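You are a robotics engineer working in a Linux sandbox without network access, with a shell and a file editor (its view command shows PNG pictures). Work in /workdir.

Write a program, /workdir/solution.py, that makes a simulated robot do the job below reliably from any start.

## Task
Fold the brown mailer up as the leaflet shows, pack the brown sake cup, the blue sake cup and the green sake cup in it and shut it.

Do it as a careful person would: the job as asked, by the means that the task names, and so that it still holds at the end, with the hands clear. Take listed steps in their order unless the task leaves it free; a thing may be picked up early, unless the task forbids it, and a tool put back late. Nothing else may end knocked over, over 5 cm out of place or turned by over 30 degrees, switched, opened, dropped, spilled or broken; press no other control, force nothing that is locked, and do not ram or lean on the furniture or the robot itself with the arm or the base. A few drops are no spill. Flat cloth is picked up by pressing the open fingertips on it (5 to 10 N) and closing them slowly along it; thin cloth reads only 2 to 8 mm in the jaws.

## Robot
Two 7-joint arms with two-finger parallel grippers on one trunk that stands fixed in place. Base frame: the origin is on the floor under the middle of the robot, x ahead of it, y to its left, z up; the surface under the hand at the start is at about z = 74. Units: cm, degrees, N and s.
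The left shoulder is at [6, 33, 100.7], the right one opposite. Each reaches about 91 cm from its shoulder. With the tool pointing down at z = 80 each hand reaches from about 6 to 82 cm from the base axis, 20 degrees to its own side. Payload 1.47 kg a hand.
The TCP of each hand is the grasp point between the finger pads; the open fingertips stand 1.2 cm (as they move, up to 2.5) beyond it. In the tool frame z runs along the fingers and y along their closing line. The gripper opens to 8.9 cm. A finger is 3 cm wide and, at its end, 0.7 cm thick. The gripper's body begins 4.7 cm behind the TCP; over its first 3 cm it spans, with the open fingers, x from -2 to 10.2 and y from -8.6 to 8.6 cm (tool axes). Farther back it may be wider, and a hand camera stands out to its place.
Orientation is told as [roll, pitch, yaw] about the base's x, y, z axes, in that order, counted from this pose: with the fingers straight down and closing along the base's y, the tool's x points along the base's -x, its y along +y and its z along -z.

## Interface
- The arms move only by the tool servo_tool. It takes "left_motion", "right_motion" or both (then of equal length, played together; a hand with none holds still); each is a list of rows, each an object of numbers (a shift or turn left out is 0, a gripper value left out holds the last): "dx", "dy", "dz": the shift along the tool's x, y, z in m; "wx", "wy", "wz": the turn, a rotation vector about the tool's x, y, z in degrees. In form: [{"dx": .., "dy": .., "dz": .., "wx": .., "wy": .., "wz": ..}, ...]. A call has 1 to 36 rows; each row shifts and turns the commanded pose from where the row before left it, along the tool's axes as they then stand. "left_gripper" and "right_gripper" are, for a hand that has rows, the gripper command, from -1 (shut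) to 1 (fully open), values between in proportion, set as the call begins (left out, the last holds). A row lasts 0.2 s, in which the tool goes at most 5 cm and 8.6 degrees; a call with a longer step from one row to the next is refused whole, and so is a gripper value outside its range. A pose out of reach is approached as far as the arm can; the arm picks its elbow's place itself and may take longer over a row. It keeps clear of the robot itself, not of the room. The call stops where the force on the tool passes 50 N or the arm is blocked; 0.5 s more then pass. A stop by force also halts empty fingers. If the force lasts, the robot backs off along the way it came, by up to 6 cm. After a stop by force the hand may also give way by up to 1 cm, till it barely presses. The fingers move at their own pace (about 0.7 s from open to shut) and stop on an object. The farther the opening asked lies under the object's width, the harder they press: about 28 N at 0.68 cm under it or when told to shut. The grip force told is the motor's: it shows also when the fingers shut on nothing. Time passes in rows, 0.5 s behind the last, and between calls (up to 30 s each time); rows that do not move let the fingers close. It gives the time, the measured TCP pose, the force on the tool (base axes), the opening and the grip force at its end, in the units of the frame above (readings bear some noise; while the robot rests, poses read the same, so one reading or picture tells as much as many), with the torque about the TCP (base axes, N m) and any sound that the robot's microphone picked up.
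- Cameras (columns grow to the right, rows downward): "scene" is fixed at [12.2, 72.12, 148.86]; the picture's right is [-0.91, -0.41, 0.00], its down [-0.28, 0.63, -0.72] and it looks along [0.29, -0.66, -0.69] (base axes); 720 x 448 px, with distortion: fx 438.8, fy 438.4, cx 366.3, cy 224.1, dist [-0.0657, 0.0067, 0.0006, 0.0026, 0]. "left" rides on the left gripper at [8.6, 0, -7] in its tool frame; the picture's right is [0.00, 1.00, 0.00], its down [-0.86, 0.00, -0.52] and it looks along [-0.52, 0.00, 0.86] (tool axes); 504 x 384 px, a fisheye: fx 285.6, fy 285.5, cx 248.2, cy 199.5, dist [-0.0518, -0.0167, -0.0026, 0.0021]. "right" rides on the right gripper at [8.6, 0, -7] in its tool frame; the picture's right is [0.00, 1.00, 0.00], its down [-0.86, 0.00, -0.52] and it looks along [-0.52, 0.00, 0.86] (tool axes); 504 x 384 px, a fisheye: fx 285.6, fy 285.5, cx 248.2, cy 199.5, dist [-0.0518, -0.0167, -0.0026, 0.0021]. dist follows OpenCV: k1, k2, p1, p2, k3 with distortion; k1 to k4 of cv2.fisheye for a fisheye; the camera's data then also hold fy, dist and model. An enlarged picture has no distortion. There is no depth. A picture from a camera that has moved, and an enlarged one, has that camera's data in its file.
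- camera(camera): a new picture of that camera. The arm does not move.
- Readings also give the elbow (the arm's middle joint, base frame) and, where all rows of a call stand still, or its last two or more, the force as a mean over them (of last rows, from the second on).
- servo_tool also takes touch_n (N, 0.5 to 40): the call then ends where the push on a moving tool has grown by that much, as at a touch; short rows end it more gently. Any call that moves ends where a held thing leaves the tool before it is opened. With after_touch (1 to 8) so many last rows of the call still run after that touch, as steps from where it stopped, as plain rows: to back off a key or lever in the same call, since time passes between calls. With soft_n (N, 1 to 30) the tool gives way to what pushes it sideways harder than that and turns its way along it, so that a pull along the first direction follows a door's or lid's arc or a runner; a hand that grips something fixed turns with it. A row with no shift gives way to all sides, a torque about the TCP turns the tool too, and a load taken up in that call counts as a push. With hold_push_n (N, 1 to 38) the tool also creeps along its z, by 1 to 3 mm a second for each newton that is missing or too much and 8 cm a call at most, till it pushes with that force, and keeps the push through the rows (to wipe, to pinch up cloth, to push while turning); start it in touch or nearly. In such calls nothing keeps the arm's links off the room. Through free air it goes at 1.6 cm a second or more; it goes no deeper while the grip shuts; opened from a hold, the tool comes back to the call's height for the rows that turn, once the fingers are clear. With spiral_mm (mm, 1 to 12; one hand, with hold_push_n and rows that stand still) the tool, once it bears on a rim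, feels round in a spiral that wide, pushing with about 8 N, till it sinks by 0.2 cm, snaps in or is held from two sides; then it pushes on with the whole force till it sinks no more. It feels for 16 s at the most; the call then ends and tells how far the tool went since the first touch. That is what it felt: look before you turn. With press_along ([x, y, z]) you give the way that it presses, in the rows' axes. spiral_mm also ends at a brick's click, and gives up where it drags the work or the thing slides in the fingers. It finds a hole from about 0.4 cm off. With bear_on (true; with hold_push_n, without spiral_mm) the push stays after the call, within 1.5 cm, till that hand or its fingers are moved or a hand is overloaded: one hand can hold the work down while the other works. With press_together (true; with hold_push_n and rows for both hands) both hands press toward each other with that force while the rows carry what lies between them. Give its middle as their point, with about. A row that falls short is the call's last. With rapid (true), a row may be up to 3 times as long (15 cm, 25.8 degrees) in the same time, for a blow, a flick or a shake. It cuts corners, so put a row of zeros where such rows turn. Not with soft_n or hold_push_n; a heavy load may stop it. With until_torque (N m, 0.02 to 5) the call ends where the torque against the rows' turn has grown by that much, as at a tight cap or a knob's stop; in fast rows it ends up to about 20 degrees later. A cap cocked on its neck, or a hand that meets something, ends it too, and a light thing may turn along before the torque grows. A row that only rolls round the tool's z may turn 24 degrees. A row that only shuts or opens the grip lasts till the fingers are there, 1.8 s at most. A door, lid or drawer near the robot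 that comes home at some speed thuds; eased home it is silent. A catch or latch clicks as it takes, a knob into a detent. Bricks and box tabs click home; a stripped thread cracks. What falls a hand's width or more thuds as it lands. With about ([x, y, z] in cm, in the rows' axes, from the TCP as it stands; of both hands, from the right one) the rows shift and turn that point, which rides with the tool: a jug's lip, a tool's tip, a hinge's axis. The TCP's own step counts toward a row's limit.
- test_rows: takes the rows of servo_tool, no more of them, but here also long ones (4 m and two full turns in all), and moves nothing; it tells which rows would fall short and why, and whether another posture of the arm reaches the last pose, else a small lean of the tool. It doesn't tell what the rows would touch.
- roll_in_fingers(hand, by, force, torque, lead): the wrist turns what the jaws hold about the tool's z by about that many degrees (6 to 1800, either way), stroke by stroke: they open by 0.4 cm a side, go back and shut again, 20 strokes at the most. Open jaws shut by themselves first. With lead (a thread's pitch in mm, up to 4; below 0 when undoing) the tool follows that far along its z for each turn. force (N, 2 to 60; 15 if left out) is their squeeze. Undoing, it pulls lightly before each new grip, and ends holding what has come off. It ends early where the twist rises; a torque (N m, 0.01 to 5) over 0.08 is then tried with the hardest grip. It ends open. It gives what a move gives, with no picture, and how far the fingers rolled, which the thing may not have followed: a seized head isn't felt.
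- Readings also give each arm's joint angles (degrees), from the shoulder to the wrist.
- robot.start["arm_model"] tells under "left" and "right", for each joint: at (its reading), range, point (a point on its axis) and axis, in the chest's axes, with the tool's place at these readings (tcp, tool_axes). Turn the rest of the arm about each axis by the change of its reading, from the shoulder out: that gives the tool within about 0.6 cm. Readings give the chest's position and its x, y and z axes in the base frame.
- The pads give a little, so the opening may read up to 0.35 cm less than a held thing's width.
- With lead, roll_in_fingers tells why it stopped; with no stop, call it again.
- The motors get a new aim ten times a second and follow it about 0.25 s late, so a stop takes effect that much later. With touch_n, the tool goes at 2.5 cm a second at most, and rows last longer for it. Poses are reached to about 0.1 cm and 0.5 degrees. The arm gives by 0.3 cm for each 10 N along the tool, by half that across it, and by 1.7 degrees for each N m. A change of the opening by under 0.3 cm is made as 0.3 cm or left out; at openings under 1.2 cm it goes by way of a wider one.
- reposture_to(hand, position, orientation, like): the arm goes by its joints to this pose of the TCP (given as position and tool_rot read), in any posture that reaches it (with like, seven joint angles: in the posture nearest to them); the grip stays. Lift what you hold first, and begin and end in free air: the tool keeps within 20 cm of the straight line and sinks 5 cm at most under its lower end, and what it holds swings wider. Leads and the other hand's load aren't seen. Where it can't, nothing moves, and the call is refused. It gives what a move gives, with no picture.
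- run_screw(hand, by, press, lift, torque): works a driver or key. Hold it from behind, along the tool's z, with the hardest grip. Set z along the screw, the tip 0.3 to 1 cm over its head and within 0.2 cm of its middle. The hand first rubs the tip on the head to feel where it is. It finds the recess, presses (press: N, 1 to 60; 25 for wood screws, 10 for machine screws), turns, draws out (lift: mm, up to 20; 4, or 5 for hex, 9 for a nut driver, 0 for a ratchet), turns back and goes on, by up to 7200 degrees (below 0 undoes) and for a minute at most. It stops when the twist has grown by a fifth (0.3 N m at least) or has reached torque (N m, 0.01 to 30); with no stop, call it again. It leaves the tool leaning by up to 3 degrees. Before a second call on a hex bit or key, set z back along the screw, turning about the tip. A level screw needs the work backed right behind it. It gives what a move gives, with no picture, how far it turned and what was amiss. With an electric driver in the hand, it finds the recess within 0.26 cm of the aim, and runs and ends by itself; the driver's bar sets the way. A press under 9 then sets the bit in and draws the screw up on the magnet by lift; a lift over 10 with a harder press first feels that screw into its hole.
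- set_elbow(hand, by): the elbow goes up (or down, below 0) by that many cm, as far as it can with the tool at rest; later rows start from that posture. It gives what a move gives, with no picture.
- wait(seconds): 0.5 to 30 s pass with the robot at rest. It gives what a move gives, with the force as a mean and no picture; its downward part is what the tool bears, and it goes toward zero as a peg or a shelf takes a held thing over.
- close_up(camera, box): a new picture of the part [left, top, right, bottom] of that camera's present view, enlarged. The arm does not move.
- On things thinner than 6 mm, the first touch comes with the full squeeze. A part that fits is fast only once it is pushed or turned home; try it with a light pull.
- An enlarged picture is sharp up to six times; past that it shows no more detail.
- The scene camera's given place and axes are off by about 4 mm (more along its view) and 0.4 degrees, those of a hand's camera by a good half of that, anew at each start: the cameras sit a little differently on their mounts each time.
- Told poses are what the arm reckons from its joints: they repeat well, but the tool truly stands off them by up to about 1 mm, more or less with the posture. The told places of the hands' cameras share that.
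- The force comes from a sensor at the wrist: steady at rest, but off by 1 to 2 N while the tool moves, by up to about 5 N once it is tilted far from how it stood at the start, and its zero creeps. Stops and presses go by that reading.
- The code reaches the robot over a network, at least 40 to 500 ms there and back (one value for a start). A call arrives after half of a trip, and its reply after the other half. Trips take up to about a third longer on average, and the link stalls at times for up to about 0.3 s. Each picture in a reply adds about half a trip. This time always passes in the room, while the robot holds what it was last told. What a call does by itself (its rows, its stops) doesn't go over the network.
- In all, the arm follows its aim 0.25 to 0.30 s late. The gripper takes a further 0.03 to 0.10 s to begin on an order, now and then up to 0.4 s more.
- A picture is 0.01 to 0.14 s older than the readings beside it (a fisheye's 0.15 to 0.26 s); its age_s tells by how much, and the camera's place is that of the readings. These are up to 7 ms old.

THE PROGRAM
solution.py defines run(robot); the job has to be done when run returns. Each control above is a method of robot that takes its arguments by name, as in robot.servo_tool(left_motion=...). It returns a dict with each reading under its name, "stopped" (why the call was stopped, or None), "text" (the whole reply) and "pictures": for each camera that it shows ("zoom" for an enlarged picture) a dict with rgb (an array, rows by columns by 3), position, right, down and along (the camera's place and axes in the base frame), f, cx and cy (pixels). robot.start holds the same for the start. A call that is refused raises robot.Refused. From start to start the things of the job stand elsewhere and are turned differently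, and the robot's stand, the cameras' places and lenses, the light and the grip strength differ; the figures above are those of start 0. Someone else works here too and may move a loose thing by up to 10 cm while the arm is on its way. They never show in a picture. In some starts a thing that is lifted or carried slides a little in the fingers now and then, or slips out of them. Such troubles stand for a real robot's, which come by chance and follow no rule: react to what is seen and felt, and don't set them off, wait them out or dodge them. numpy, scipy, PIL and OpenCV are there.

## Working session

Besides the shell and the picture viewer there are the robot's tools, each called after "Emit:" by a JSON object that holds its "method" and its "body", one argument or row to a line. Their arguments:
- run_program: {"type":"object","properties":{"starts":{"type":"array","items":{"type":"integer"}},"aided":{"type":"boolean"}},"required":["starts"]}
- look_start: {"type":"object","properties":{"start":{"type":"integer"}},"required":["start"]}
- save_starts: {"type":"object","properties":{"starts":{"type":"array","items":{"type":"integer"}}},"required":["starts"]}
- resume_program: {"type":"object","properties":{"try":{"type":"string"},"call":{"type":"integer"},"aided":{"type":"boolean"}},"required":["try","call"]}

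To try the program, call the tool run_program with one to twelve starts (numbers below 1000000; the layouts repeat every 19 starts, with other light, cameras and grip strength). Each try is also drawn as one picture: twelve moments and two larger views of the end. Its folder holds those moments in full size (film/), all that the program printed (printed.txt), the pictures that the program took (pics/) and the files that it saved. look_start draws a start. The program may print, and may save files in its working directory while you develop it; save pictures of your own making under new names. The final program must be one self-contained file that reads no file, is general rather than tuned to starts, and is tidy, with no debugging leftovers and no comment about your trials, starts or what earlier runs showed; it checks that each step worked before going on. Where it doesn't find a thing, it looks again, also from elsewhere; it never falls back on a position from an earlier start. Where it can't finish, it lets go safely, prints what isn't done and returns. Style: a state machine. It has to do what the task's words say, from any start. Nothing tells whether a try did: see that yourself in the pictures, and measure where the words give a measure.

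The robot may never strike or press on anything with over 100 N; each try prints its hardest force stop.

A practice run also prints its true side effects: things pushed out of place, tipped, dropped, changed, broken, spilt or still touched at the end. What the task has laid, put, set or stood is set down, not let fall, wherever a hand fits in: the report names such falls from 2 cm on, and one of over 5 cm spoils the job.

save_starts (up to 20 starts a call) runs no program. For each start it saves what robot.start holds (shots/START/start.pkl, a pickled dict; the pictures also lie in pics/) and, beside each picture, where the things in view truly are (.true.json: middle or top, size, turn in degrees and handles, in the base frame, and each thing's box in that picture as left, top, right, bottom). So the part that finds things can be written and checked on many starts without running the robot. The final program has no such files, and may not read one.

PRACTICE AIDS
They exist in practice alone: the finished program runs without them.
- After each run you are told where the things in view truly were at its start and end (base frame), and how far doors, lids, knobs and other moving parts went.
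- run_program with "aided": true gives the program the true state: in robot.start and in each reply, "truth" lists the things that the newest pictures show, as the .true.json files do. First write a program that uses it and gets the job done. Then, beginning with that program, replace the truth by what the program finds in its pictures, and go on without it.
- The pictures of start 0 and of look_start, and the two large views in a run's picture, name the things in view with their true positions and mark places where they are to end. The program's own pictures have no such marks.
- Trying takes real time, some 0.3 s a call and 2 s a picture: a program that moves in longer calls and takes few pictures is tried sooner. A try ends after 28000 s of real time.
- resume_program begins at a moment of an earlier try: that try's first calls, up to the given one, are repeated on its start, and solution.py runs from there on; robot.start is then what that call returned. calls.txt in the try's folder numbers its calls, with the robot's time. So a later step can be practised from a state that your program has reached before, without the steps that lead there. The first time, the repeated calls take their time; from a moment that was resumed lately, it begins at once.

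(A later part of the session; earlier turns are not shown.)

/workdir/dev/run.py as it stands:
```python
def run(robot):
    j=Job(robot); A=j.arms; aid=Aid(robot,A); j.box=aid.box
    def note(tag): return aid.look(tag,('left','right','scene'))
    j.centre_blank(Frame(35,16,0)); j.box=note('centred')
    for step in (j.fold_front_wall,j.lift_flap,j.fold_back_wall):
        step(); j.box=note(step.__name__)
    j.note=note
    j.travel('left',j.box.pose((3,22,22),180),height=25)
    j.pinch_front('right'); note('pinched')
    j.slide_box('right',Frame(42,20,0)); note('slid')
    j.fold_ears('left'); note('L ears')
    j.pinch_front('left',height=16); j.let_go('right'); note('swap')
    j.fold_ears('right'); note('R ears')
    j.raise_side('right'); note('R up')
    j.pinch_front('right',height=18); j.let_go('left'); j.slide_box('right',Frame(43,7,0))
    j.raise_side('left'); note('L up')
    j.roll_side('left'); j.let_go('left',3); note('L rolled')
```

```bash
cd /workdir && cat dev/core.py && cat dev/aid.py && cat mk.sh sim.sh && cat /tmp/r.py && cat /tmp/box.txt
```

```text
from collections import namedtuple

import numpy as np
import cv2
from scipy.spatial.transform import Rotation as Rot

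TABLE = 74.0
DOWN = np.diag([-1.0, 1.0, -1.0])      # tool axes with the fingers straight down
FULL = 8.9                             # widest opening
HANDS = ('left', 'right')
SIDE = {'left': 1, 'right': -1}
OTHER = {'left': 'right', 'right': 'left'}


class Failed(Exception):
    """A step did not work."""


def vec(*values):
    return np.array(values, float)


def sin(angle):
    return np.sin(np.radians(angle))


def cos(angle):
    return np.cos(np.radians(angle))


def turn(*rotvec):
    return Rot.from_rotvec(rotvec, degrees=True).as_matrix()


def sweep(first, last, step=6.0):
    return np.linspace(first, last, int(np.ceil(abs(last - first) / step)) + 1)


def tip_length(opening):
    """How far the fingertips stand beyond the TCP."""
    return np.sqrt(5.5 ** 2 - (opening / 2 - 0.9) ** 2) - 3.0


class Frame:
    """A place on the table: u ahead, v to the left, z up."""

    def __init__(self, x, y, yaw):
        self.origin, self.yaw = vec(x, y, TABLE), yaw
        self.axes = turn(0, 0, yaw)

    def point(self, uvz):
        return self.origin + np.asarray(uvz, float) @ self.axes.T

    def local(self, xyz):
        return (np.asarray(xyz, float) - self.origin) @ self.axes

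    def pose(self, uvz, yaw=0, lean=(0, 0), opening=0.0, at=(0, 0, 0)):
        """The tool pose that puts the gripper's point `at` (tool axes, from the middle of the
        fingertips) on `uvz`, with the hand leaning toward +u and +v by `lean` degrees."""
        axes = self.axes @ turn(-lean[1], lean[0], 0) @ turn(0, 0, yaw) @ DOWN
        return self.point(uvz) - axes @ (vec(*at) + vec(0, 0, tip_length(opening))), axes


class Arms:
    """Turns lists of poses into servo rows and keeps track of the commanded poses."""

    def __init__(self, robot):
        self.robot, self.reading = robot, robot.start
        self.aim = {hand: self.pose(hand) for hand in HANDS}
        self.log = None

    def pose(self, hand):
        angles = self.reading[hand + '_tool_rot']
        return (vec(*self.reading[hand + '_position']),
                Rot.from_euler('xyz', angles, degrees=True).as_matrix() @ DOWN)

    def force(self, hand):
        return vec(*self.reading[hand + '_contact_force'])

    def opening(self, hand):
        return self.reading[hand + '_opening']

    def move(self, hand, way, opening=None, step=4.0, **options):
        return self.move_both({hand: way}, {hand: opening}, step, **options)

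    def move_both(self, ways, openings, step=4.0, carrying=False, **options):
        self.began = {hand: self.aim[hand][0] for hand in ways}
        counts = np.max([self._counts(hand, way, step) for hand, way in ways.items()], axis=0)
        rows = {hand: self._rows(hand, way, counts) for hand, way in ways.items()}
        grips = {hand + '_gripper': float(np.clip(2 * width / FULL - 1, -1, 1))
                 for hand, width in openings.items() if width is not None}
        for first in range(0, counts.sum(), 36):
            motions = {hand + '_motion': rows[hand][first:first + 36] for hand in ways}
            self.reading = self.robot.servo_tool(**motions, **grips, **options)
            if self.reading['stopped']:
                break
        for hand, way in ways.items():
            self.aim[hand] = self.pose(hand) if self.reading['stopped'] else way[-1]
        if self.log: self.log(ways)
        if 'hold_push_n' in options:
            self.aim.update({hand: self.pose(hand) for hand in ways})
        stopped = self.reading['stopped']
        if stopped and 'left the tool' in stopped:
            if not carrying:
                return self.move_both(self._rest(ways), openings, step, **options)
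        elif stopped and 'touch_n' not in options:
            self.aim = {hand: self.pose(hand) for hand in HANDS}
            raise Failed('the arm was stopped: ' + stopped)
        return stopped

    def _rest(self, ways):
        """What is left of interrupted ways."""
        hand, way = next(iter(ways.items()))
        places = [self.began[hand]] + [place for place, _ in way]
        here = self.aim[hand][0]
        detours = [np.linalg.norm(here - p) + np.linalg.norm(q - here) - np.linalg.norm(q - p)
                   for p, q in zip(places, places[1:])]
        return {hand: way[int(np.argmin(detours)):] for hand, way in ways.items()}

    def settle(self, hand):
        """In free air: takes out what the commanded pose has strayed from its record."""
        goal = self.aim[hand]
        for slack in (0.2, 0.5):
            place, axes = self.pose(hand)
            if np.linalg.norm(place - goal[0]) < slack and Rot.from_matrix(axes.T @ goal[1]).magnitude() < slack / 14:
                return
            self.aim[hand] = place, axes
            self.move(hand, [goal])
        raise Failed(f'the {hand} hand does not reach its place')

    def grip(self, hand, opening):
        self.move(hand, [self.aim[hand]] * 3, opening)

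    def _counts(self, hand, way, step):
        counts = []
        for (p, P), (q, Q) in zip([self.aim[hand]] + way, way):
            twist, length = Rot.from_matrix(P.T @ Q).as_rotvec(degrees=True), np.linalg.norm(q - p)
            most = 23.0 if length < 1e-6 and np.hypot(*twist[:2]) < 1e-6 else 8.4
            counts.append(max(1, int(np.ceil(max(length / step, np.linalg.norm(twist) / most)))))
        return counts

    def _rows(self, hand, way, counts):
        rows = []
        for (p, P), (q, Q), count in zip([self.aim[hand]] + way, way, counts):
            twist = Rot.from_matrix(P.T @ Q).as_rotvec(degrees=True) / count
            for _ in range(count):
                shift = P.T @ (q - p) / count / 100
                values = (round(float(value), 8) for value in (*shift, *twist))
                rows.append(dict(zip(('dx', 'dy', 'dz', 'wx', 'wy', 'wz'), values)))
                P = P @ turn(*twist)
        return rows
np.set_printoptions(suppress=True)
SHORT={'right':'R','left':'L','back':'b','front':'f','ear':'e','wall':'','outer':'out','inner':'in','top':'top','lid':'lid','wing':'w','tuck':'tuck','flap':''}
class Aid:
    def __init__(s,robot,arms):
        s.robot,s.arms=robot,arms; s.T={}; s.box=None; s.verbose=False; s.local='touch' in vars(robot); arms.log=s.log; s.take(robot.start.get('truth',[]))
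    def take(s,L):
        T={t['name']:t for t in L}; s.T.update(T); m=T.get('brown mailer')
        if m: s.box=Frame(m['centre'][0],m['centre'][1],(m['yaw']+90+180)%360-180)
        return T
    def angle(s,k):
        for n,t in s.T.items():
            if 'now' in t and ''.join(SHORT[w] for w in n.split()[2:])==k: return t['now']
    def look(s,tag='',cams=('scene',)):
        T={}
        for c in cams: T.update(s.take(s.robot.camera(camera=c).get('truth',[])))
        m=T.get('brown mailer')
        old=getattr(s,'shown',{}); s.shown=old; T={n:t for n,t in T.items() if 'now' in t and abs(t['now']-old.get(n,0))>1.5}; old.update({n:t['now'] for n,t in T.items()})
        print('T',tag,'%.0fs'%s.arms.reading['time_s'],'(%.1f %.1f %.1f y%.0f t%s)'%(*m['centre'],s.box.yaw,m['tilt']) if m else None,'F(%.0f %.0f %.0f|%.0f %.0f %.0f)'%(*s.arms.force('left'),*s.arms.force('right')),' '.join(''.join(SHORT[w] for w in n.split()[2:])+'=%.0f'%t['now'] for n,t in sorted(T.items())))
        if s.local: s.robot.report(); s.robot.frames.append(s.robot.d.qpos.copy())
        return s.box
    def log(s,ways):
        A=s.arms; L=A.reading
        for h,w in ways.items():
            p,R=A.pose(h); e=np.linalg.norm(p-w[-1][0]); ea=np.degrees(Rot.from_matrix(R.T@w[-1][1]).magnitude())
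            if 'click' in L['text'] or 'thud' in L['text']: print('  SOUND',[l for l in L['text'].split('\n') if 'click' in l or 'thud' in l])
            if s.verbose or L['stopped'] or e>1.8 or ea>3:
                print(' ',h[0],L['time_s'],np.round(s.box.local(p+R[:,2]*tip_length(A.opening(h))),2),'F',np.round(A.force(h)@s.box.axes,1),'e%.1f/%.0f'%(e,ea),'o',A.opening(h),(L['stopped'] or '')[:110])
#!/bin/bash
# builds solution.py from the parts and the run() given on stdin
cd /workdir; cat dev/core.py dev/steps.py dev/aid.py - > solution.py
#!/bin/bash
cd /workdir; ./mk.sh < ${2:-dev/run.py}
python3 -c "import sys; sys.path.insert(0,'dev'); import sim; sim.go($1)" 2>&1 | sed -E 's/[lr].pad[pm]\|f=2[0-9.]+ //g; s/touch: //' | grep -v '^   F'
def run(robot):
    j=Job(robot); A=j.arms; aid=Aid(robot,A); j.box=Frame(46,6,0)
    def note(tag): return aid.look(tag,('left','right','scene'))
    if aid.local: j.pinch_front('right')
    j.pinch_lid('left',88,88); j.let_go('right'); j.note=note; note('lid')
    P={'brown':(47.5,-21),'blue':(39,-21),'green':(30.5,-21)} if aid.local else {'brown':(47.5,-21.8),'blue':(39,-20.9),'green':(30.6,-19.9)}
    for cup in CUPS:
        j.pick_cup(cup,P[cup.name],BOARD); j.place_cup(cup)
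    note('packed'); print([np.round(j.box.local(t['centre']),1) for t in A.reading.get('truth',[]) if 'cup' in t['name']])
    j.crease_flap('right'); j.fold_wing('right')
    j.pinch_side('right'); j.let_go('left'); note('swap')
    j.fold_wing('left'); j.hold_down('left'); j.let_go('right',3); note('held')
    j.close_lid('right'); note('end')
ctr=(46,6),yaw=0,preset={'f':86,'b':84,'tuck':30,'Lfe':86,'Rfe':86,'Lbe':86,'Rbe':86,'Lout':90,'Rout':90,'Ltop':90,'Rtop':90,'Lin':90,'Rin':90}
```

```bash
cd /workdir && cat dev/steps.py
```

```text
CARD = 0.28
LID, FLAP, FLAP_U = 9.95, 5.7, 21.41
HALF = 0.14          # half the card's thickness
BASE_U, BASE_V = 5.15, 9.83
WALL, STRIP = 6.3, 13.12
HIGH = 27.0          # fingertip height that clears the standing lid


Edge = namedtuple('Edge', 'hinge out length yaw')
Cup = namedtuple('Cup', 'name width place')
CUPS = (Cup('green', 3.6, (2.3, 0.15)), Cup('blue', 4.0, (-1.2, 4.4)), Cup('brown', 4.4, (-1.1, -4.2)))
CUP_HEIGHT, BOARD = 3.8, 0.9


def heading(angle):
    return vec(cos(angle), sin(angle))


def upright(frame, pose, height=HIGH):
    """The same pose, raised so that the TCP is at this height."""
    return vec(pose[0][0], pose[0][1], TABLE + height), pose[1]


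def drawn_back(pose, by):
    return pose[0] - by * pose[1][:, 2], pose[1]


def raised(pose, by):
    return pose[0] + vec(0, 0, by), pose[1]


class Job:
    def __init__(self, robot):
        self.robot = robot
        self.arms = Arms(robot)
        self.yaw = {hand: 0.0 for hand in HANDS}
        self.rest = {}
        self.box = None
        self.note = lambda *a: None

    def travel(self, hand, pose, opening=None, height=HIGH):
        """Goes up, over and down to a pose, turning the wrist the way that its joint allows."""
        here = self.arms.aim[hand]
        top = max(TABLE + height, pose[0][2])
        first, last = vec(*here[0][:2], max(top, here[0][2])), vec(*pose[0][:2], top)
        (yaw0, lean0), (yaw1, lean1) = (self._split(hand, axes) for axes in (here[1], pose[1]))
        length = np.linalg.norm(last - first)
        spin = np.sign(yaw1 - yaw0) * max(0.0, abs(yaw1 - yaw0) - 2.0 * length - 20 - max(0, 45 - abs(yaw1)))
        way = [(first, here[1])]
        way += [(first, turn(*lean0) @ turn(0, 0, yaw) @ DOWN) for yaw in sweep(yaw0, yaw0 + spin, 90)[1:]]
        yaw0 += spin
        parts = 1 + int(abs(yaw1 - yaw0) // 30)
        for share in np.arange(1, parts + 1) / parts:
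            axes = turn(*(lean0 + share * (lean1 - lean0))) @ turn(0, 0, yaw0 + share * (yaw1 - yaw0)) @ DOWN
            way.append((first + share * (last - first), axes))
        self.arms.move(hand, way + [pose], opening)
        self.arms.settle(hand)

    @staticmethod
    def _split(hand, axes):
        lean = Rot.align_vectors([-axes[:, 2]], [[0, 0, 1]])[0]
        flat = lean.as_matrix().T @ axes @ DOWN
        yaw = SIDE[hand] * np.degrees(np.arctan2(flat[1, 0], flat[0, 0]))
        return SIDE[hand] * ((yaw + 40) % 360 - 40), lean.as_rotvec(degrees=True)

    def press(self, hand, pose, opening=0.0, push=(0, 0, -22), height=HIGH):
        """Holds the card down, from a pose that just touches it, with this push (box axes, N)."""
        arms = self.arms
        self.travel(hand, raised(pose, 1.0), opening, height)
        self.rest[hand] = pose
        free = arms.force(hand)
        arms.move(hand, [raised(pose, -0.35)], step=0.4)
        for _ in range(4):
            missing = self.box.axes @ vec(*push) + arms.force(hand) - free
            if np.linalg.norm(missing) < 3.0:
                return
            place, axes = arms.aim[hand]
            arms.move(hand, [(place + np.clip(missing / (14, 14, 30), -0.6, 0.6), axes)])
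        if (arms.force(hand) - free)[2] < 10:
            raise Failed('the holding hand found no support')

    def centre_blank(self, goal):
        """Slides the flat blank to the work place, a fingertip in each notch between ear and wing."""
        def cage(frame, hand, v, z):
            return frame.pose((12.3, SIDE[hand] * v, z), 90 * SIDE[hand] + 180 * SIDE[hand], at=(1.5 * -1, 0, 0))
        box = self.box
        for hand in HANDS:
            self.travel(hand, cage(box, hand, 12.6, 1.5), 0.0, height=15)
        self.arms.move_both({hand: [cage(box, hand, 12.6, -0.04)] for hand in HANDS}, {}, step=0.4)
        shares = np.arange(1, 7) / 6
        frames = [Frame(*(box.origin + s * (goal.origin - box.origin))[:2], box.yaw + s * (goal.yaw - box.yaw)) for s in shares]
        self.arms.move_both({hand: [cage(f, hand, 11.5, -0.04) for f in [box] + frames] for hand in HANDS}, {}, step=0.6)
        self.arms.move_both({hand: [cage(goal, hand, 12.6, 0.0), cage(goal, hand, 13, 6)] for hand in HANDS}, {}, step=2)

    def at_edge(self, edge, angle, back=0.0, below=0.0, lean=0.0):
        """The narrow side of the shut fingers on the free edge of a panel that stands at this angle."""
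        out, slope = vec(*edge.out, 0), max(angle, 90)
        across, up = edge.length * heading(angle) - below * heading(slope) + (back, 0)
        inward = np.round(self.box.pose((0, 0, 0), edge.yaw)[1].T @ self.box.axes @ -out)
        return self.box.pose(vec(*edge.hinge, up) + across * out, edge.yaw, lean * out[:2], at=1.5 * inward)

    def lift_edge(self, hand, edge):
        """Raises a panel that lies flat: a fingertip pushes on its free edge and carries it up by friction.
        The first stroke leaves the edge a little above the table, so the second one holds better."""
        arms = self.arms
        outward = self.box.axes @ vec(*edge.out, 0)
        inward = np.round(self.at_edge(edge, 0)[1].T @ -outward).tolist()

        def stroke(first, last, push):
            rises = edge.length * (sin(sweep(first, last, 2.5)) - sin(first))
            arms.move(hand, [raised(arms.aim[hand], rise) for rise in [0, *rises]],
                      hold_push_n=push, press_along=inward)
            return np.linalg.norm(arms.force(hand) - free) > 1.5

        def follow(first, last, ease):
            shift = arms.aim[hand][0] - self.at_edge(edge, first)[0]
            way = [self.at_edge(edge, a, ease * (a - first) / (last - first)) for a in sweep(first, last, 5)]
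            arms.move(hand, [(place + shift, axes) for place, axes in way], step=0.6)

        for attempt, push in enumerate((13, 11, 15, 12, 16, 12)):
            self.travel(hand, raised(self.at_edge(edge, 0, 1.2), 0.6), 0.0, height=3)
            free = arms.force(hand)
            arms.move(hand, [self.at_edge(edge, 0, back, 0.04) for back in (0.8, -0.6)], step=0.3)
            error = (arms.pose(hand)[0] - self.at_edge(edge, 0)[0]) @ outward
            self.box.origin += outward * np.clip(error, -0.4, 0.8)
            done, held = False, stroke(0, 21, push)
            if held and attempt % 2 == 0:
                follow(21, 8, 0.4)
            elif held and stroke(21, 33, 10):
                follow(33, 50, 0.0)
                done = True
            place, axes = arms.aim[hand]
            arms.move(hand, [(place + outward * ((self.at_edge(edge, 0, 2.0)[0] - place) @ outward), axes)], step=1.0)
            arms.aim[hand] = arms.pose(hand)
            if done:
                return
        raise Failed('the edge slips off the fingertip')

    def swing(self, edge, angle):
        """The pose that carries a panel at this angle, once its edge is off the table."""
        back = np.interp(angle, (45, 90), (-0.45, 0.0)) + HALF * sin(angle)
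        below = np.interp(angle, (45, 75), (0.55, 1.3))
        return self.at_edge(edge, angle, back, below, max(0, angle - 90) / 3)

    def swing_up(self, hand, edge, angle):
        self.travel(hand, self.at_edge(edge, 8, 1.2, 0.55), height=3)
        self.arms.move(hand, [self.swing(edge, a) for a in sweep(8, angle, 5)], step=0.8)

    def fold_front_wall(self):
        box, edge = self.box, Edge((-BASE_U, 2.8), (-1, 0), WALL, 0)
        self.travel('right', self.at_edge(edge, 30, 2.5), 0.0, height=10)
        self.press('left', box.pose((2.2, 0, CARD), 180, (30, 0), FULL, (1.5, 0, 0)), FULL, (-6, 0, -25), height=10)
        self.lift_edge('right', edge)
        self.note('f lifted')
        self.swing_up('right', edge, 141)
        self.dwell(45)
        self.note('f peak')
        self.arms.move('right', [self.swing(edge, a) for a in sweep(135, 70, 5)] + [self.at_edge(edge, 60, 2)], step=1.5)
        self.lift_off('left')

    def dwell(self, seconds):
        """Holds a fold still, so that the crease takes its set."""
        for part in np.full(int(np.ceil(seconds / 30)), seconds / np.ceil(seconds / 30)):
            self.robot.wait(seconds=float(part))

    def lift_off(self, hand, by=3.0):
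        self.arms.move(hand, [self.rest[hand], raised(self.rest[hand], 0.3), raised(self.rest[hand], by)], step=2.0)

    def lift_flap(self):
        box, edge = self.box, Edge((FLAP_U, 1), (1, 0), FLAP, 0)
        self.travel('left', raised(self.at_edge(edge, 0, 1.2), 12), 0.0, height=14)
        self.press('right', box.pose((13.8, -2, CARD), -270, (0, -35), 3.0, (1.5, 0, 0)), 3.0, (6, 0, -25), height=14)
        self.lift_edge('left', edge)
        self.note('t lifted')
        self.swing_up('left', edge, 65)
        self.arms.move('left', [self.swing(edge, 40), self.at_edge(edge, 30, 2.5)], step=2.0)
        self.lift_off('right')

    def fold_back_wall(self):
        """Swings lid and back wall up by the tuck flap, then bends the wall past upright."""
        box, arms = self.box, self.arms

        def chain(angle, flap, reach):
            """The point on the outer face of wall, lid and flap this far from the back crease, and its slope."""
            bends = np.cumsum([angle, min(7.0, angle), flap])
            runs = np.clip([reach, reach - WALL, reach - WALL - LID], 0, [WALL, LID, FLAP])
            slope = bends[runs > 0][-1]
            return runs @ heading(bends).T + HALF * heading(slope - 90), slope

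        def hook(angle, flap, back=0.0):
            edge, slope = chain(angle, flap, WALL + LID + FLAP)
            lean = np.interp(angle, (0, 50), (12, 0))
            tip = edge - np.interp(slope, (30, 60), (1.7, 2.4)) * heading(max(slope, 90 - lean))
            return box.pose((BASE_U + tip[0] + back, -4, HALF + tip[1]), 270, (lean, 0), at=(0, -1.4, 0))

        def push(angle, reach, lean):
            tip = chain(angle, 0, reach)[0]
            return box.pose((BASE_U + tip[0], -4, HALF + tip[1]), 180, (lean, 0), at=(-1.5, 0, 0))

        self.press('right', box.pose((0, -17.6, CARD), -270, (0, -22), 7.4, (1.5, 0, 0)), 7.4, (0, 0, -24), height=10)
        self.travel('left', hook(0, 25, 1.0), 0.0, height=6)
        way = [hook(0, flap) for flap in (25, 35, 45)]
        way += [hook(a, np.interp(a, (0, 10, 30, 90), (50, 55, 52, 45))) for a in sweep(2, 102, 4)]
        arms.move('left', way[:11], step=1.5)
        self.note('b 30')
        arms.move('left', way[11:], step=2.0)
        self.dwell(15)
        self.note('b 100')
        arms.move('left', [hook(a, 35) for a in sweep(95, 35, 4)] + [hook(35, 35, 3)], step=2.0)
        self.note('b rel')
        self.travel('left', box.pose((23, -4, 9.0), 180, (15, 0), at=(-1.5, 0, 0)), height=12)
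        swing = [push(a, 13, np.interp(a, (45, 70), (34, 20))) for a in sweep(38, 104, 8)] + [push(108, 9, 20), push(113, 5.2, 15)]
        arms.move('left', swing, step=2.0)
        self.note('b slide')
        arms.move('left', [push(a, 5.2, 10) for a in sweep(118, 141, 4)], step=1.0)
        self.dwell(45)
        self.note('b peak')
        arms.move('left', [push(a, 5.2, 10) for a in sweep(137, 118, 4)] + swing[-1:-3:-1], step=1.0)
        arms.move('left', [push(a, 13, 20) for a in sweep(104, 60, 3)], step=1.0)
        self.lift_off('right')

    def front_pinch(self, hand, wall=90, box=None):
        """The pose that holds the front wall at this angle."""
        box, side = box or self.box, SIDE[hand]
        place, axes = box.pose((-BASE_U, 5 * side, 3.3), 270 * side, (0, 20 * side))
        crease, swing = box.point((-BASE_U, 0, HALF)), turn(*box.axes[:, 1] * (wall - 90))
        return crease + swing @ (place - crease), swing @ axes

    def pinch_front(self, hand, height=HIGH):
        """Takes the front wall between the fingers, which also squares the box."""
        pose = self.front_pinch(hand)
        self.travel(hand, drawn_back(pose, 5.0), 6.0, height)
        self.arms.move(hand, [pose], step=2.0)
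        self.arms.grip(hand, 0.0)
        if not 0.0 < self.arms.opening(hand) < 0.6:
            raise Failed('the front wall is not between the fingers')

    def slide_box(self, hand, goal):
        self.arms.move(hand, [self.front_pinch(hand, box=goal)], step=1.5)
        self.box = goal

    def let_go(self, hand, opening=5.0):
        self.arms.grip(hand, opening)
        self.arms.move(hand, [drawn_back(self.arms.aim[hand], 6.0)], step=3.0)

    def fold_ears(self, hand):
        """Pushes both ears of this hand's side round their creases and well past square."""
        side = SIDE[hand]

        def tip(end, lean, inward, v):
            lean = np.interp(inward, (0.4, 2.4), (lean, -6))
            return self.box.pose((end * (BASE_U - inward), side * v, 1.9 + max(inward, 0) / 6), 90 * side, (end * lean, 54 * side))

        for end, lean, height in ((-1, -6, HIGH), (1, 12, 6)):
            self.travel(hand, tip(end, lean, -3.0, 16.5), 0.0, height)
            way = ((-3.0, 12.7), (-1.4, 12.7), (0.4, 12.5), (1.5, 11.8), (2.4, 10.8), (2.8, 9.8), (2.7, 7.4))
            self.arms.move(hand, [tip(end, lean, *point) for point in way], step=0.7)
            self.dwell(8)
            self.arms.move(hand, [tip(end, lean, 2.8, 16.5)], step=2.0)

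    def raise_side(self, hand, wall):
        """The holding hand tips the blank, so that a fingertip gets under the side's strip and swings it up."""
        arms, side, holder = self.arms, SIDE[hand], OTHER[hand]

        def tip(angle, radius):
            v, z = radius * heading(angle)
            return self.box.pose((-2.7, side * (BASE_V + v), z), 180, (0, 56 * side))

        self.travel(hand, tip(9.5, 15.5), 0.0, height=12)
        place, axes = self.front_pinch(holder)
        roll, pivot = turn(*self.box.axes[:, 0] * 6 * side), self.box.origin
        arms.move(holder, [(pivot + roll @ (place - pivot) + vec(0, 0, 3.6), roll @ axes)], step=0.7)
        self.note('tipped')
        arms.move(hand, [tip(12, 11.8)], step=2.0)
        arms.move(holder, [self.front_pinch(holder, wall)], step=0.7)
        self.note('rests')
        arms.move(hand, [tip(a, np.interp(a, (12, 22, 35, 100), (11.8, 11.5, 10.9, 10.2))) for a in sweep(12, 102)], step=1.2)
        self.dwell(15)
        self.note('side up')
        arms.move(hand, [tip(a, 10.3) for a in sweep(96, 40)] + [tip(40, 15)], step=1.5)
        arms.move(holder, [self.front_pinch(holder)], step=0.7)

    def lid_pinch(self, hand, wall):
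        """The pose that holds the lid, across its wing, with the back wall at this angle."""
        box, side = self.box, SIDE[hand]
        place, axes = box.pose((BASE_U, 7.5 * side, 12.0), 270 * side, (0, 50 * side))
        crease, swing = box.point((BASE_U, 0, HALF)), turn(*box.axes[:, 1] * (90 - wall))
        return crease + swing @ (place - crease), swing @ axes

    def pinch_lid(self, hand, first=75, last=83):
        """Holds the back wall square, so that its ears do not stand in the way of a side wall."""
        pose = self.lid_pinch(hand, first)
        self.travel(hand, drawn_back(pose, 7.5), 7.0)
        self.arms.move(hand, [pose], step=2.0)
        self.arms.grip(hand, 0.0)
        if not 0.0 < self.arms.opening(hand) < 0.6:
            raise Failed('the lid is not between the fingers')
        self.arms.move(hand, [self.lid_pinch(hand, wall) for wall in sweep(first, last, 4)])

    def roll_side(self, hand, by_lid=False):
        """One finger rolls the inner wall down and out, against the other that backs the outer wall."""
        arms, side = self.arms, SIDE[hand]

        def tip(v, z, opening):
            """The inner finger's gripping face at v."""
            u, yaw = np.interp(z, (4, 8), (-0.8, -1.8)), side * np.interp(v, (11, 17), (0, 15))
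            return self.box.pose((u, side * (v + opening / 2), z), yaw, (np.interp(z, (3, 8), (-10, -24)), 0), opening)

        self.travel(hand, tip(22.5, 6.5, 0), 0.0)
        arms.move(hand, [tip(*p, 0) for p in ((19.5, 7.0), (16.5, 9.2), (13.3, 10.3), (11.8, 10.4))], step=1.0)
        if by_lid:
            arms.move(OTHER[hand], [self.lid_pinch(OTHER[hand], wall) for wall in (85, 87.5, 90)])
        arms.move(hand, [tip(*p, 0) for p in ((10.5, 10.5), (8, 9.8), (6.0, 8.3))], step=1.0)
        for opening in (2.1, 4.2, 6.3):
            arms.move(hand, [tip(5.8, 8.3, opening)] * 2, opening)
        arms.move(hand, [tip(5.5, 5.3, 6.3)], step=0.7)
        self.note('roll 1')
        for opening, backing, z in ((5.5, 11.0, 4.8), (4.7, 10.3, 4.1), (3.9, 10.05, 3.4), (3.9, 10.05, 1.5),
                                    (3.0, 10.05, 1.6), (2.3, 10.05, 1.9), (1.6, 10.05, 2.2)):
            arms.move(hand, [tip(backing - opening, z, opening)] * 2, opening, step=0.7)
        for opening in (0.0, 0.8, 1.4, 3.0):
            arms.move(hand, [tip(9.0, 2.3, 0.95)] * 3, opening)
        self.note('roll open')
        arms.move(hand, [tip(9.0, 9.5, 0.95)])

    def press_wall_top(self, hand):
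        """Pushes the tab of a rolled wall home in its slot."""
        def tip(z):
            return self.box.pose((-0.5, 9.4 * SIDE[hand], z), 0, (-16, 0))

        self.arms.move(hand, [tip(8.5)] * 2, 0.0)
        self.arms.move(hand, [tip(7.2), tip(6.1)], step=0.4)
        self.note('pressed')
        self.arms.move(hand, [tip(10)])

    def cup_pose(self, frame, u, v, floor, width):
        """The pose that holds a cup by its upper half, leaning away from the lid."""
        return frame.pose((u - 0.3, v, floor + CUP_HEIGHT - 1.5), 0, (-18, 0), width)

    def pick_cup(self, cup, place, floor):
        arms = self.arms
        pose = self.cup_pose(Frame(*place, -45), 0, 0, floor, cup.width)
        self.travel('right', raised(pose, 3.5), cup.width + 3.0, height=14)
        arms.move('right', [pose], step=1.5)
        arms.grip('right', 0.0)
        self.note('gripped %.2f' % arms.opening('right'))
        arms.move('right', [raised(pose, 1.5)], step=1.0, carrying=True)

    def place_cup(self, cup):
        arms, (u, v) = self.arms, cup.place

        def pose(u, v, floor):
            return self.cup_pose(self.box, u, v, floor, cup.width)

        here = arms.aim['right']
        way = [(vec(*here[0][:2], pose(0, 0, 8.0)[0][2]), here[1]), pose(-1.2, -16, 8.0), pose(-1.2, v, 8.0)]
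        arms.move('right', way + [pose(min(u, 0), v, 4.0), pose(u, v, CARD + 1.0)], step=2.0, carrying=True)
        arms.move('right', [pose(u, v, CARD - 0.5)], step=0.2, touch_n=3.0, carrying=True)
        self.note('down %.2f' % (arms.pose('right')[0] - pose(u, v, CARD)[0])[2])
        arms.grip('right', arms.opening('right') + 0.8)
        arms.move('right', [pose(u, v, CARD + 2.0), pose(min(u, 0) - 1, v, 7.0)], step=1.5)

    def crease_flap(self, hand):
        """Bends the tuck flap down in front of the held lid."""
        def tip(angle, gap=0.0):
            z, u = 4.2 * heading(-angle) + (HALF + gap) * heading(90 - angle)
            u += BASE_U + 0.7 * np.tanh((90 - angle) / 10)
            return self.box.pose((u, 2.5 * SIDE[hand], HALF + WALL + LID + z), 270 * SIDE[hand])

        self.travel(hand, tip(15, 1.0), 0.0)
        self.arms.move(hand, [tip(a) for a in sweep(20, 114)], step=1.0)
        self.note('flap peak')
        self.arms.move(hand, [tip(a) for a in sweep(108, 45)], step=2.0)

    def fold_wing(self, hand):
        """Pushes the lid's wing on this hand's side round its crease and well past square."""
        side = SIDE[hand]

        def tip(inward, v):
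            return self.box.pose((BASE_U - inward, side * v, 11.7), 90 * side, (0, 58 * side))

        self.travel(hand, tip(-3.2, 17), 0.0)
        way = ((-3.2, 12.4), (-1.4, 12.4), (0.5, 12.2), (1.8, 11.3), (2.9, 10.2), (3.3, 9.0), (3.3, 6.9))
        self.arms.move(hand, [tip(*point) for point in way], step=0.7)
        self.dwell(4)
        self.note('wing peak')
        self.arms.move(hand, [tip(3.3, 16)], step=2.0)

    def pinch_side(self, hand):
        pose = self.box.pose((-1.5, 9.5 * SIDE[hand], 4.3), 0, (-25, 0), 1.0)
        self.travel(hand, drawn_back(pose, 5.0), 4.0)
        self.arms.move(hand, [pose], step=2.0)
        self.arms.grip(hand, 0.0)
        if not 0.6 < self.arms.opening(hand) < 1.3:
            raise Failed('the side wall is not between the fingers')

    def hold_down(self, hand):
        """Presses on the outer rim of a side wall, clear of the wing's way."""
        side = SIDE[hand]
        pose = self.box.pose((2.5, side * (BASE_V + HALF), WALL + CARD), 270 * side, (0, 24 * side), at=(-0.75, 0, 0))
        self.press(hand, pose, 0.0, (0, 0, -18))

    def close_lid(self, hand):
        """One finger swings the lid down while the other bends the tuck flap in behind the front wall."""
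        arms = self.arms

        def along(angle, length):
            """The point on a panel's outer face, from its crease; the angle is counted from upright."""
            return length * heading(90 + angle) + HALF * heading(angle)

        def straddle(lid, lean, opening):
            u, z = vec(BASE_U, WALL + HALF) + along(lid, 6.0) - opening / 2 * heading(-lean)
            return self.box.pose((u, SIDE[hand], z), 270 * SIDE[hand], (lean, 0), opening)

        def tuck(lid, flap):
            """Lean and opening that put the front fingertip on the flap."""
            span = along(lid, 6.0) - LID * heading(90 + lid) - along(lid + flap, 3.6)
            return lid, -np.degrees(np.arctan2(span[1], span[0])), np.linalg.norm(span)

        self.travel(hand, straddle(-12, 12, FULL), FULL)
        arms.move(hand, [straddle(lid, np.interp(lid, (0, 40), (12, 0)), FULL) for lid in sweep(-12, 42, 4)], step=1.0)
        self.note('lid 42')
        for lid, lean, opening in ((44, -4, 7.4), (45, -6, 6.2), tuck(46, 104), tuck(48, 115), tuck(56, 115), tuck(65, 113)):
            arms.move(hand, [straddle(lid, lean, opening)] * 2, opening, step=0.5)
            if lid >= 48: self.note('lid %d' % lid)
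        for opening in (5.2, 6.6):
            arms.move(hand, [straddle(66, -8, opening)] * 2, opening)
        self.note('flap in')
        arms.move(hand, [straddle(lid, np.interp(lid, (66, 90), (-8, 5)), 6.6) for lid in sweep(66, 91, 3)], step=0.5)
        self.note('lid 90')
        arms.move(hand, [raised(arms.aim[hand], 5)], step=0.7)
```

```bash
cd /workdir; ls; ls runs; cat dev/run.py
```

```text
dev
lib0.py
mk.sh
montage.py
pics
rect.py
runs
shots
show.sh
sim.sh
solution.py
start0
tmp
002_start5
003_start5
004_start5
005_start5
006_start2
007_start2
008_start2
009_start2
010_start2
011_start2
012_start2
013_start0
014_start0
015_start0
016_start0
017_start0
018_start0
019_start0
020_start0
021_start0
022_start0
023_start0
024_start0
025_start0
026_start0
027_start0
028_start0
029_start0
030_start0
031_start0
032_start0
def run(robot):
    j=Job(robot); A=j.arms; aid=Aid(robot,A); j.box=aid.box
    def note(tag): return aid.look(tag,('left','right','scene'))
    j.centre_blank(Frame(35,16,0)); j.box=note('centred')
    for step in (j.fold_front_wall,j.lift_flap,j.fold_back_wall):
        step(); j.box=note(step.__name__)
    j.note=note
    j.travel('left',j.box.pose((3,22,22),180),height=25)
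    j.pinch_front('right'); note('pinched')
    j.slide_box('right',Frame(42,20,0)); note('slid')
    j.fold_ears('left'); note('L ears')
    j.pinch_front('left',height=16); j.let_go('right'); note('swap')
    j.fold_ears('right'); note('R ears')
    j.raise_side('right'); note('R up')
    j.pinch_front('right',height=18); j.let_go('left'); j.slide_box('right',Frame(43,7,0))
    j.raise_side('left'); note('L up')
    j.roll_side('left'); j.let_go('left',3); note('L rolled')
```

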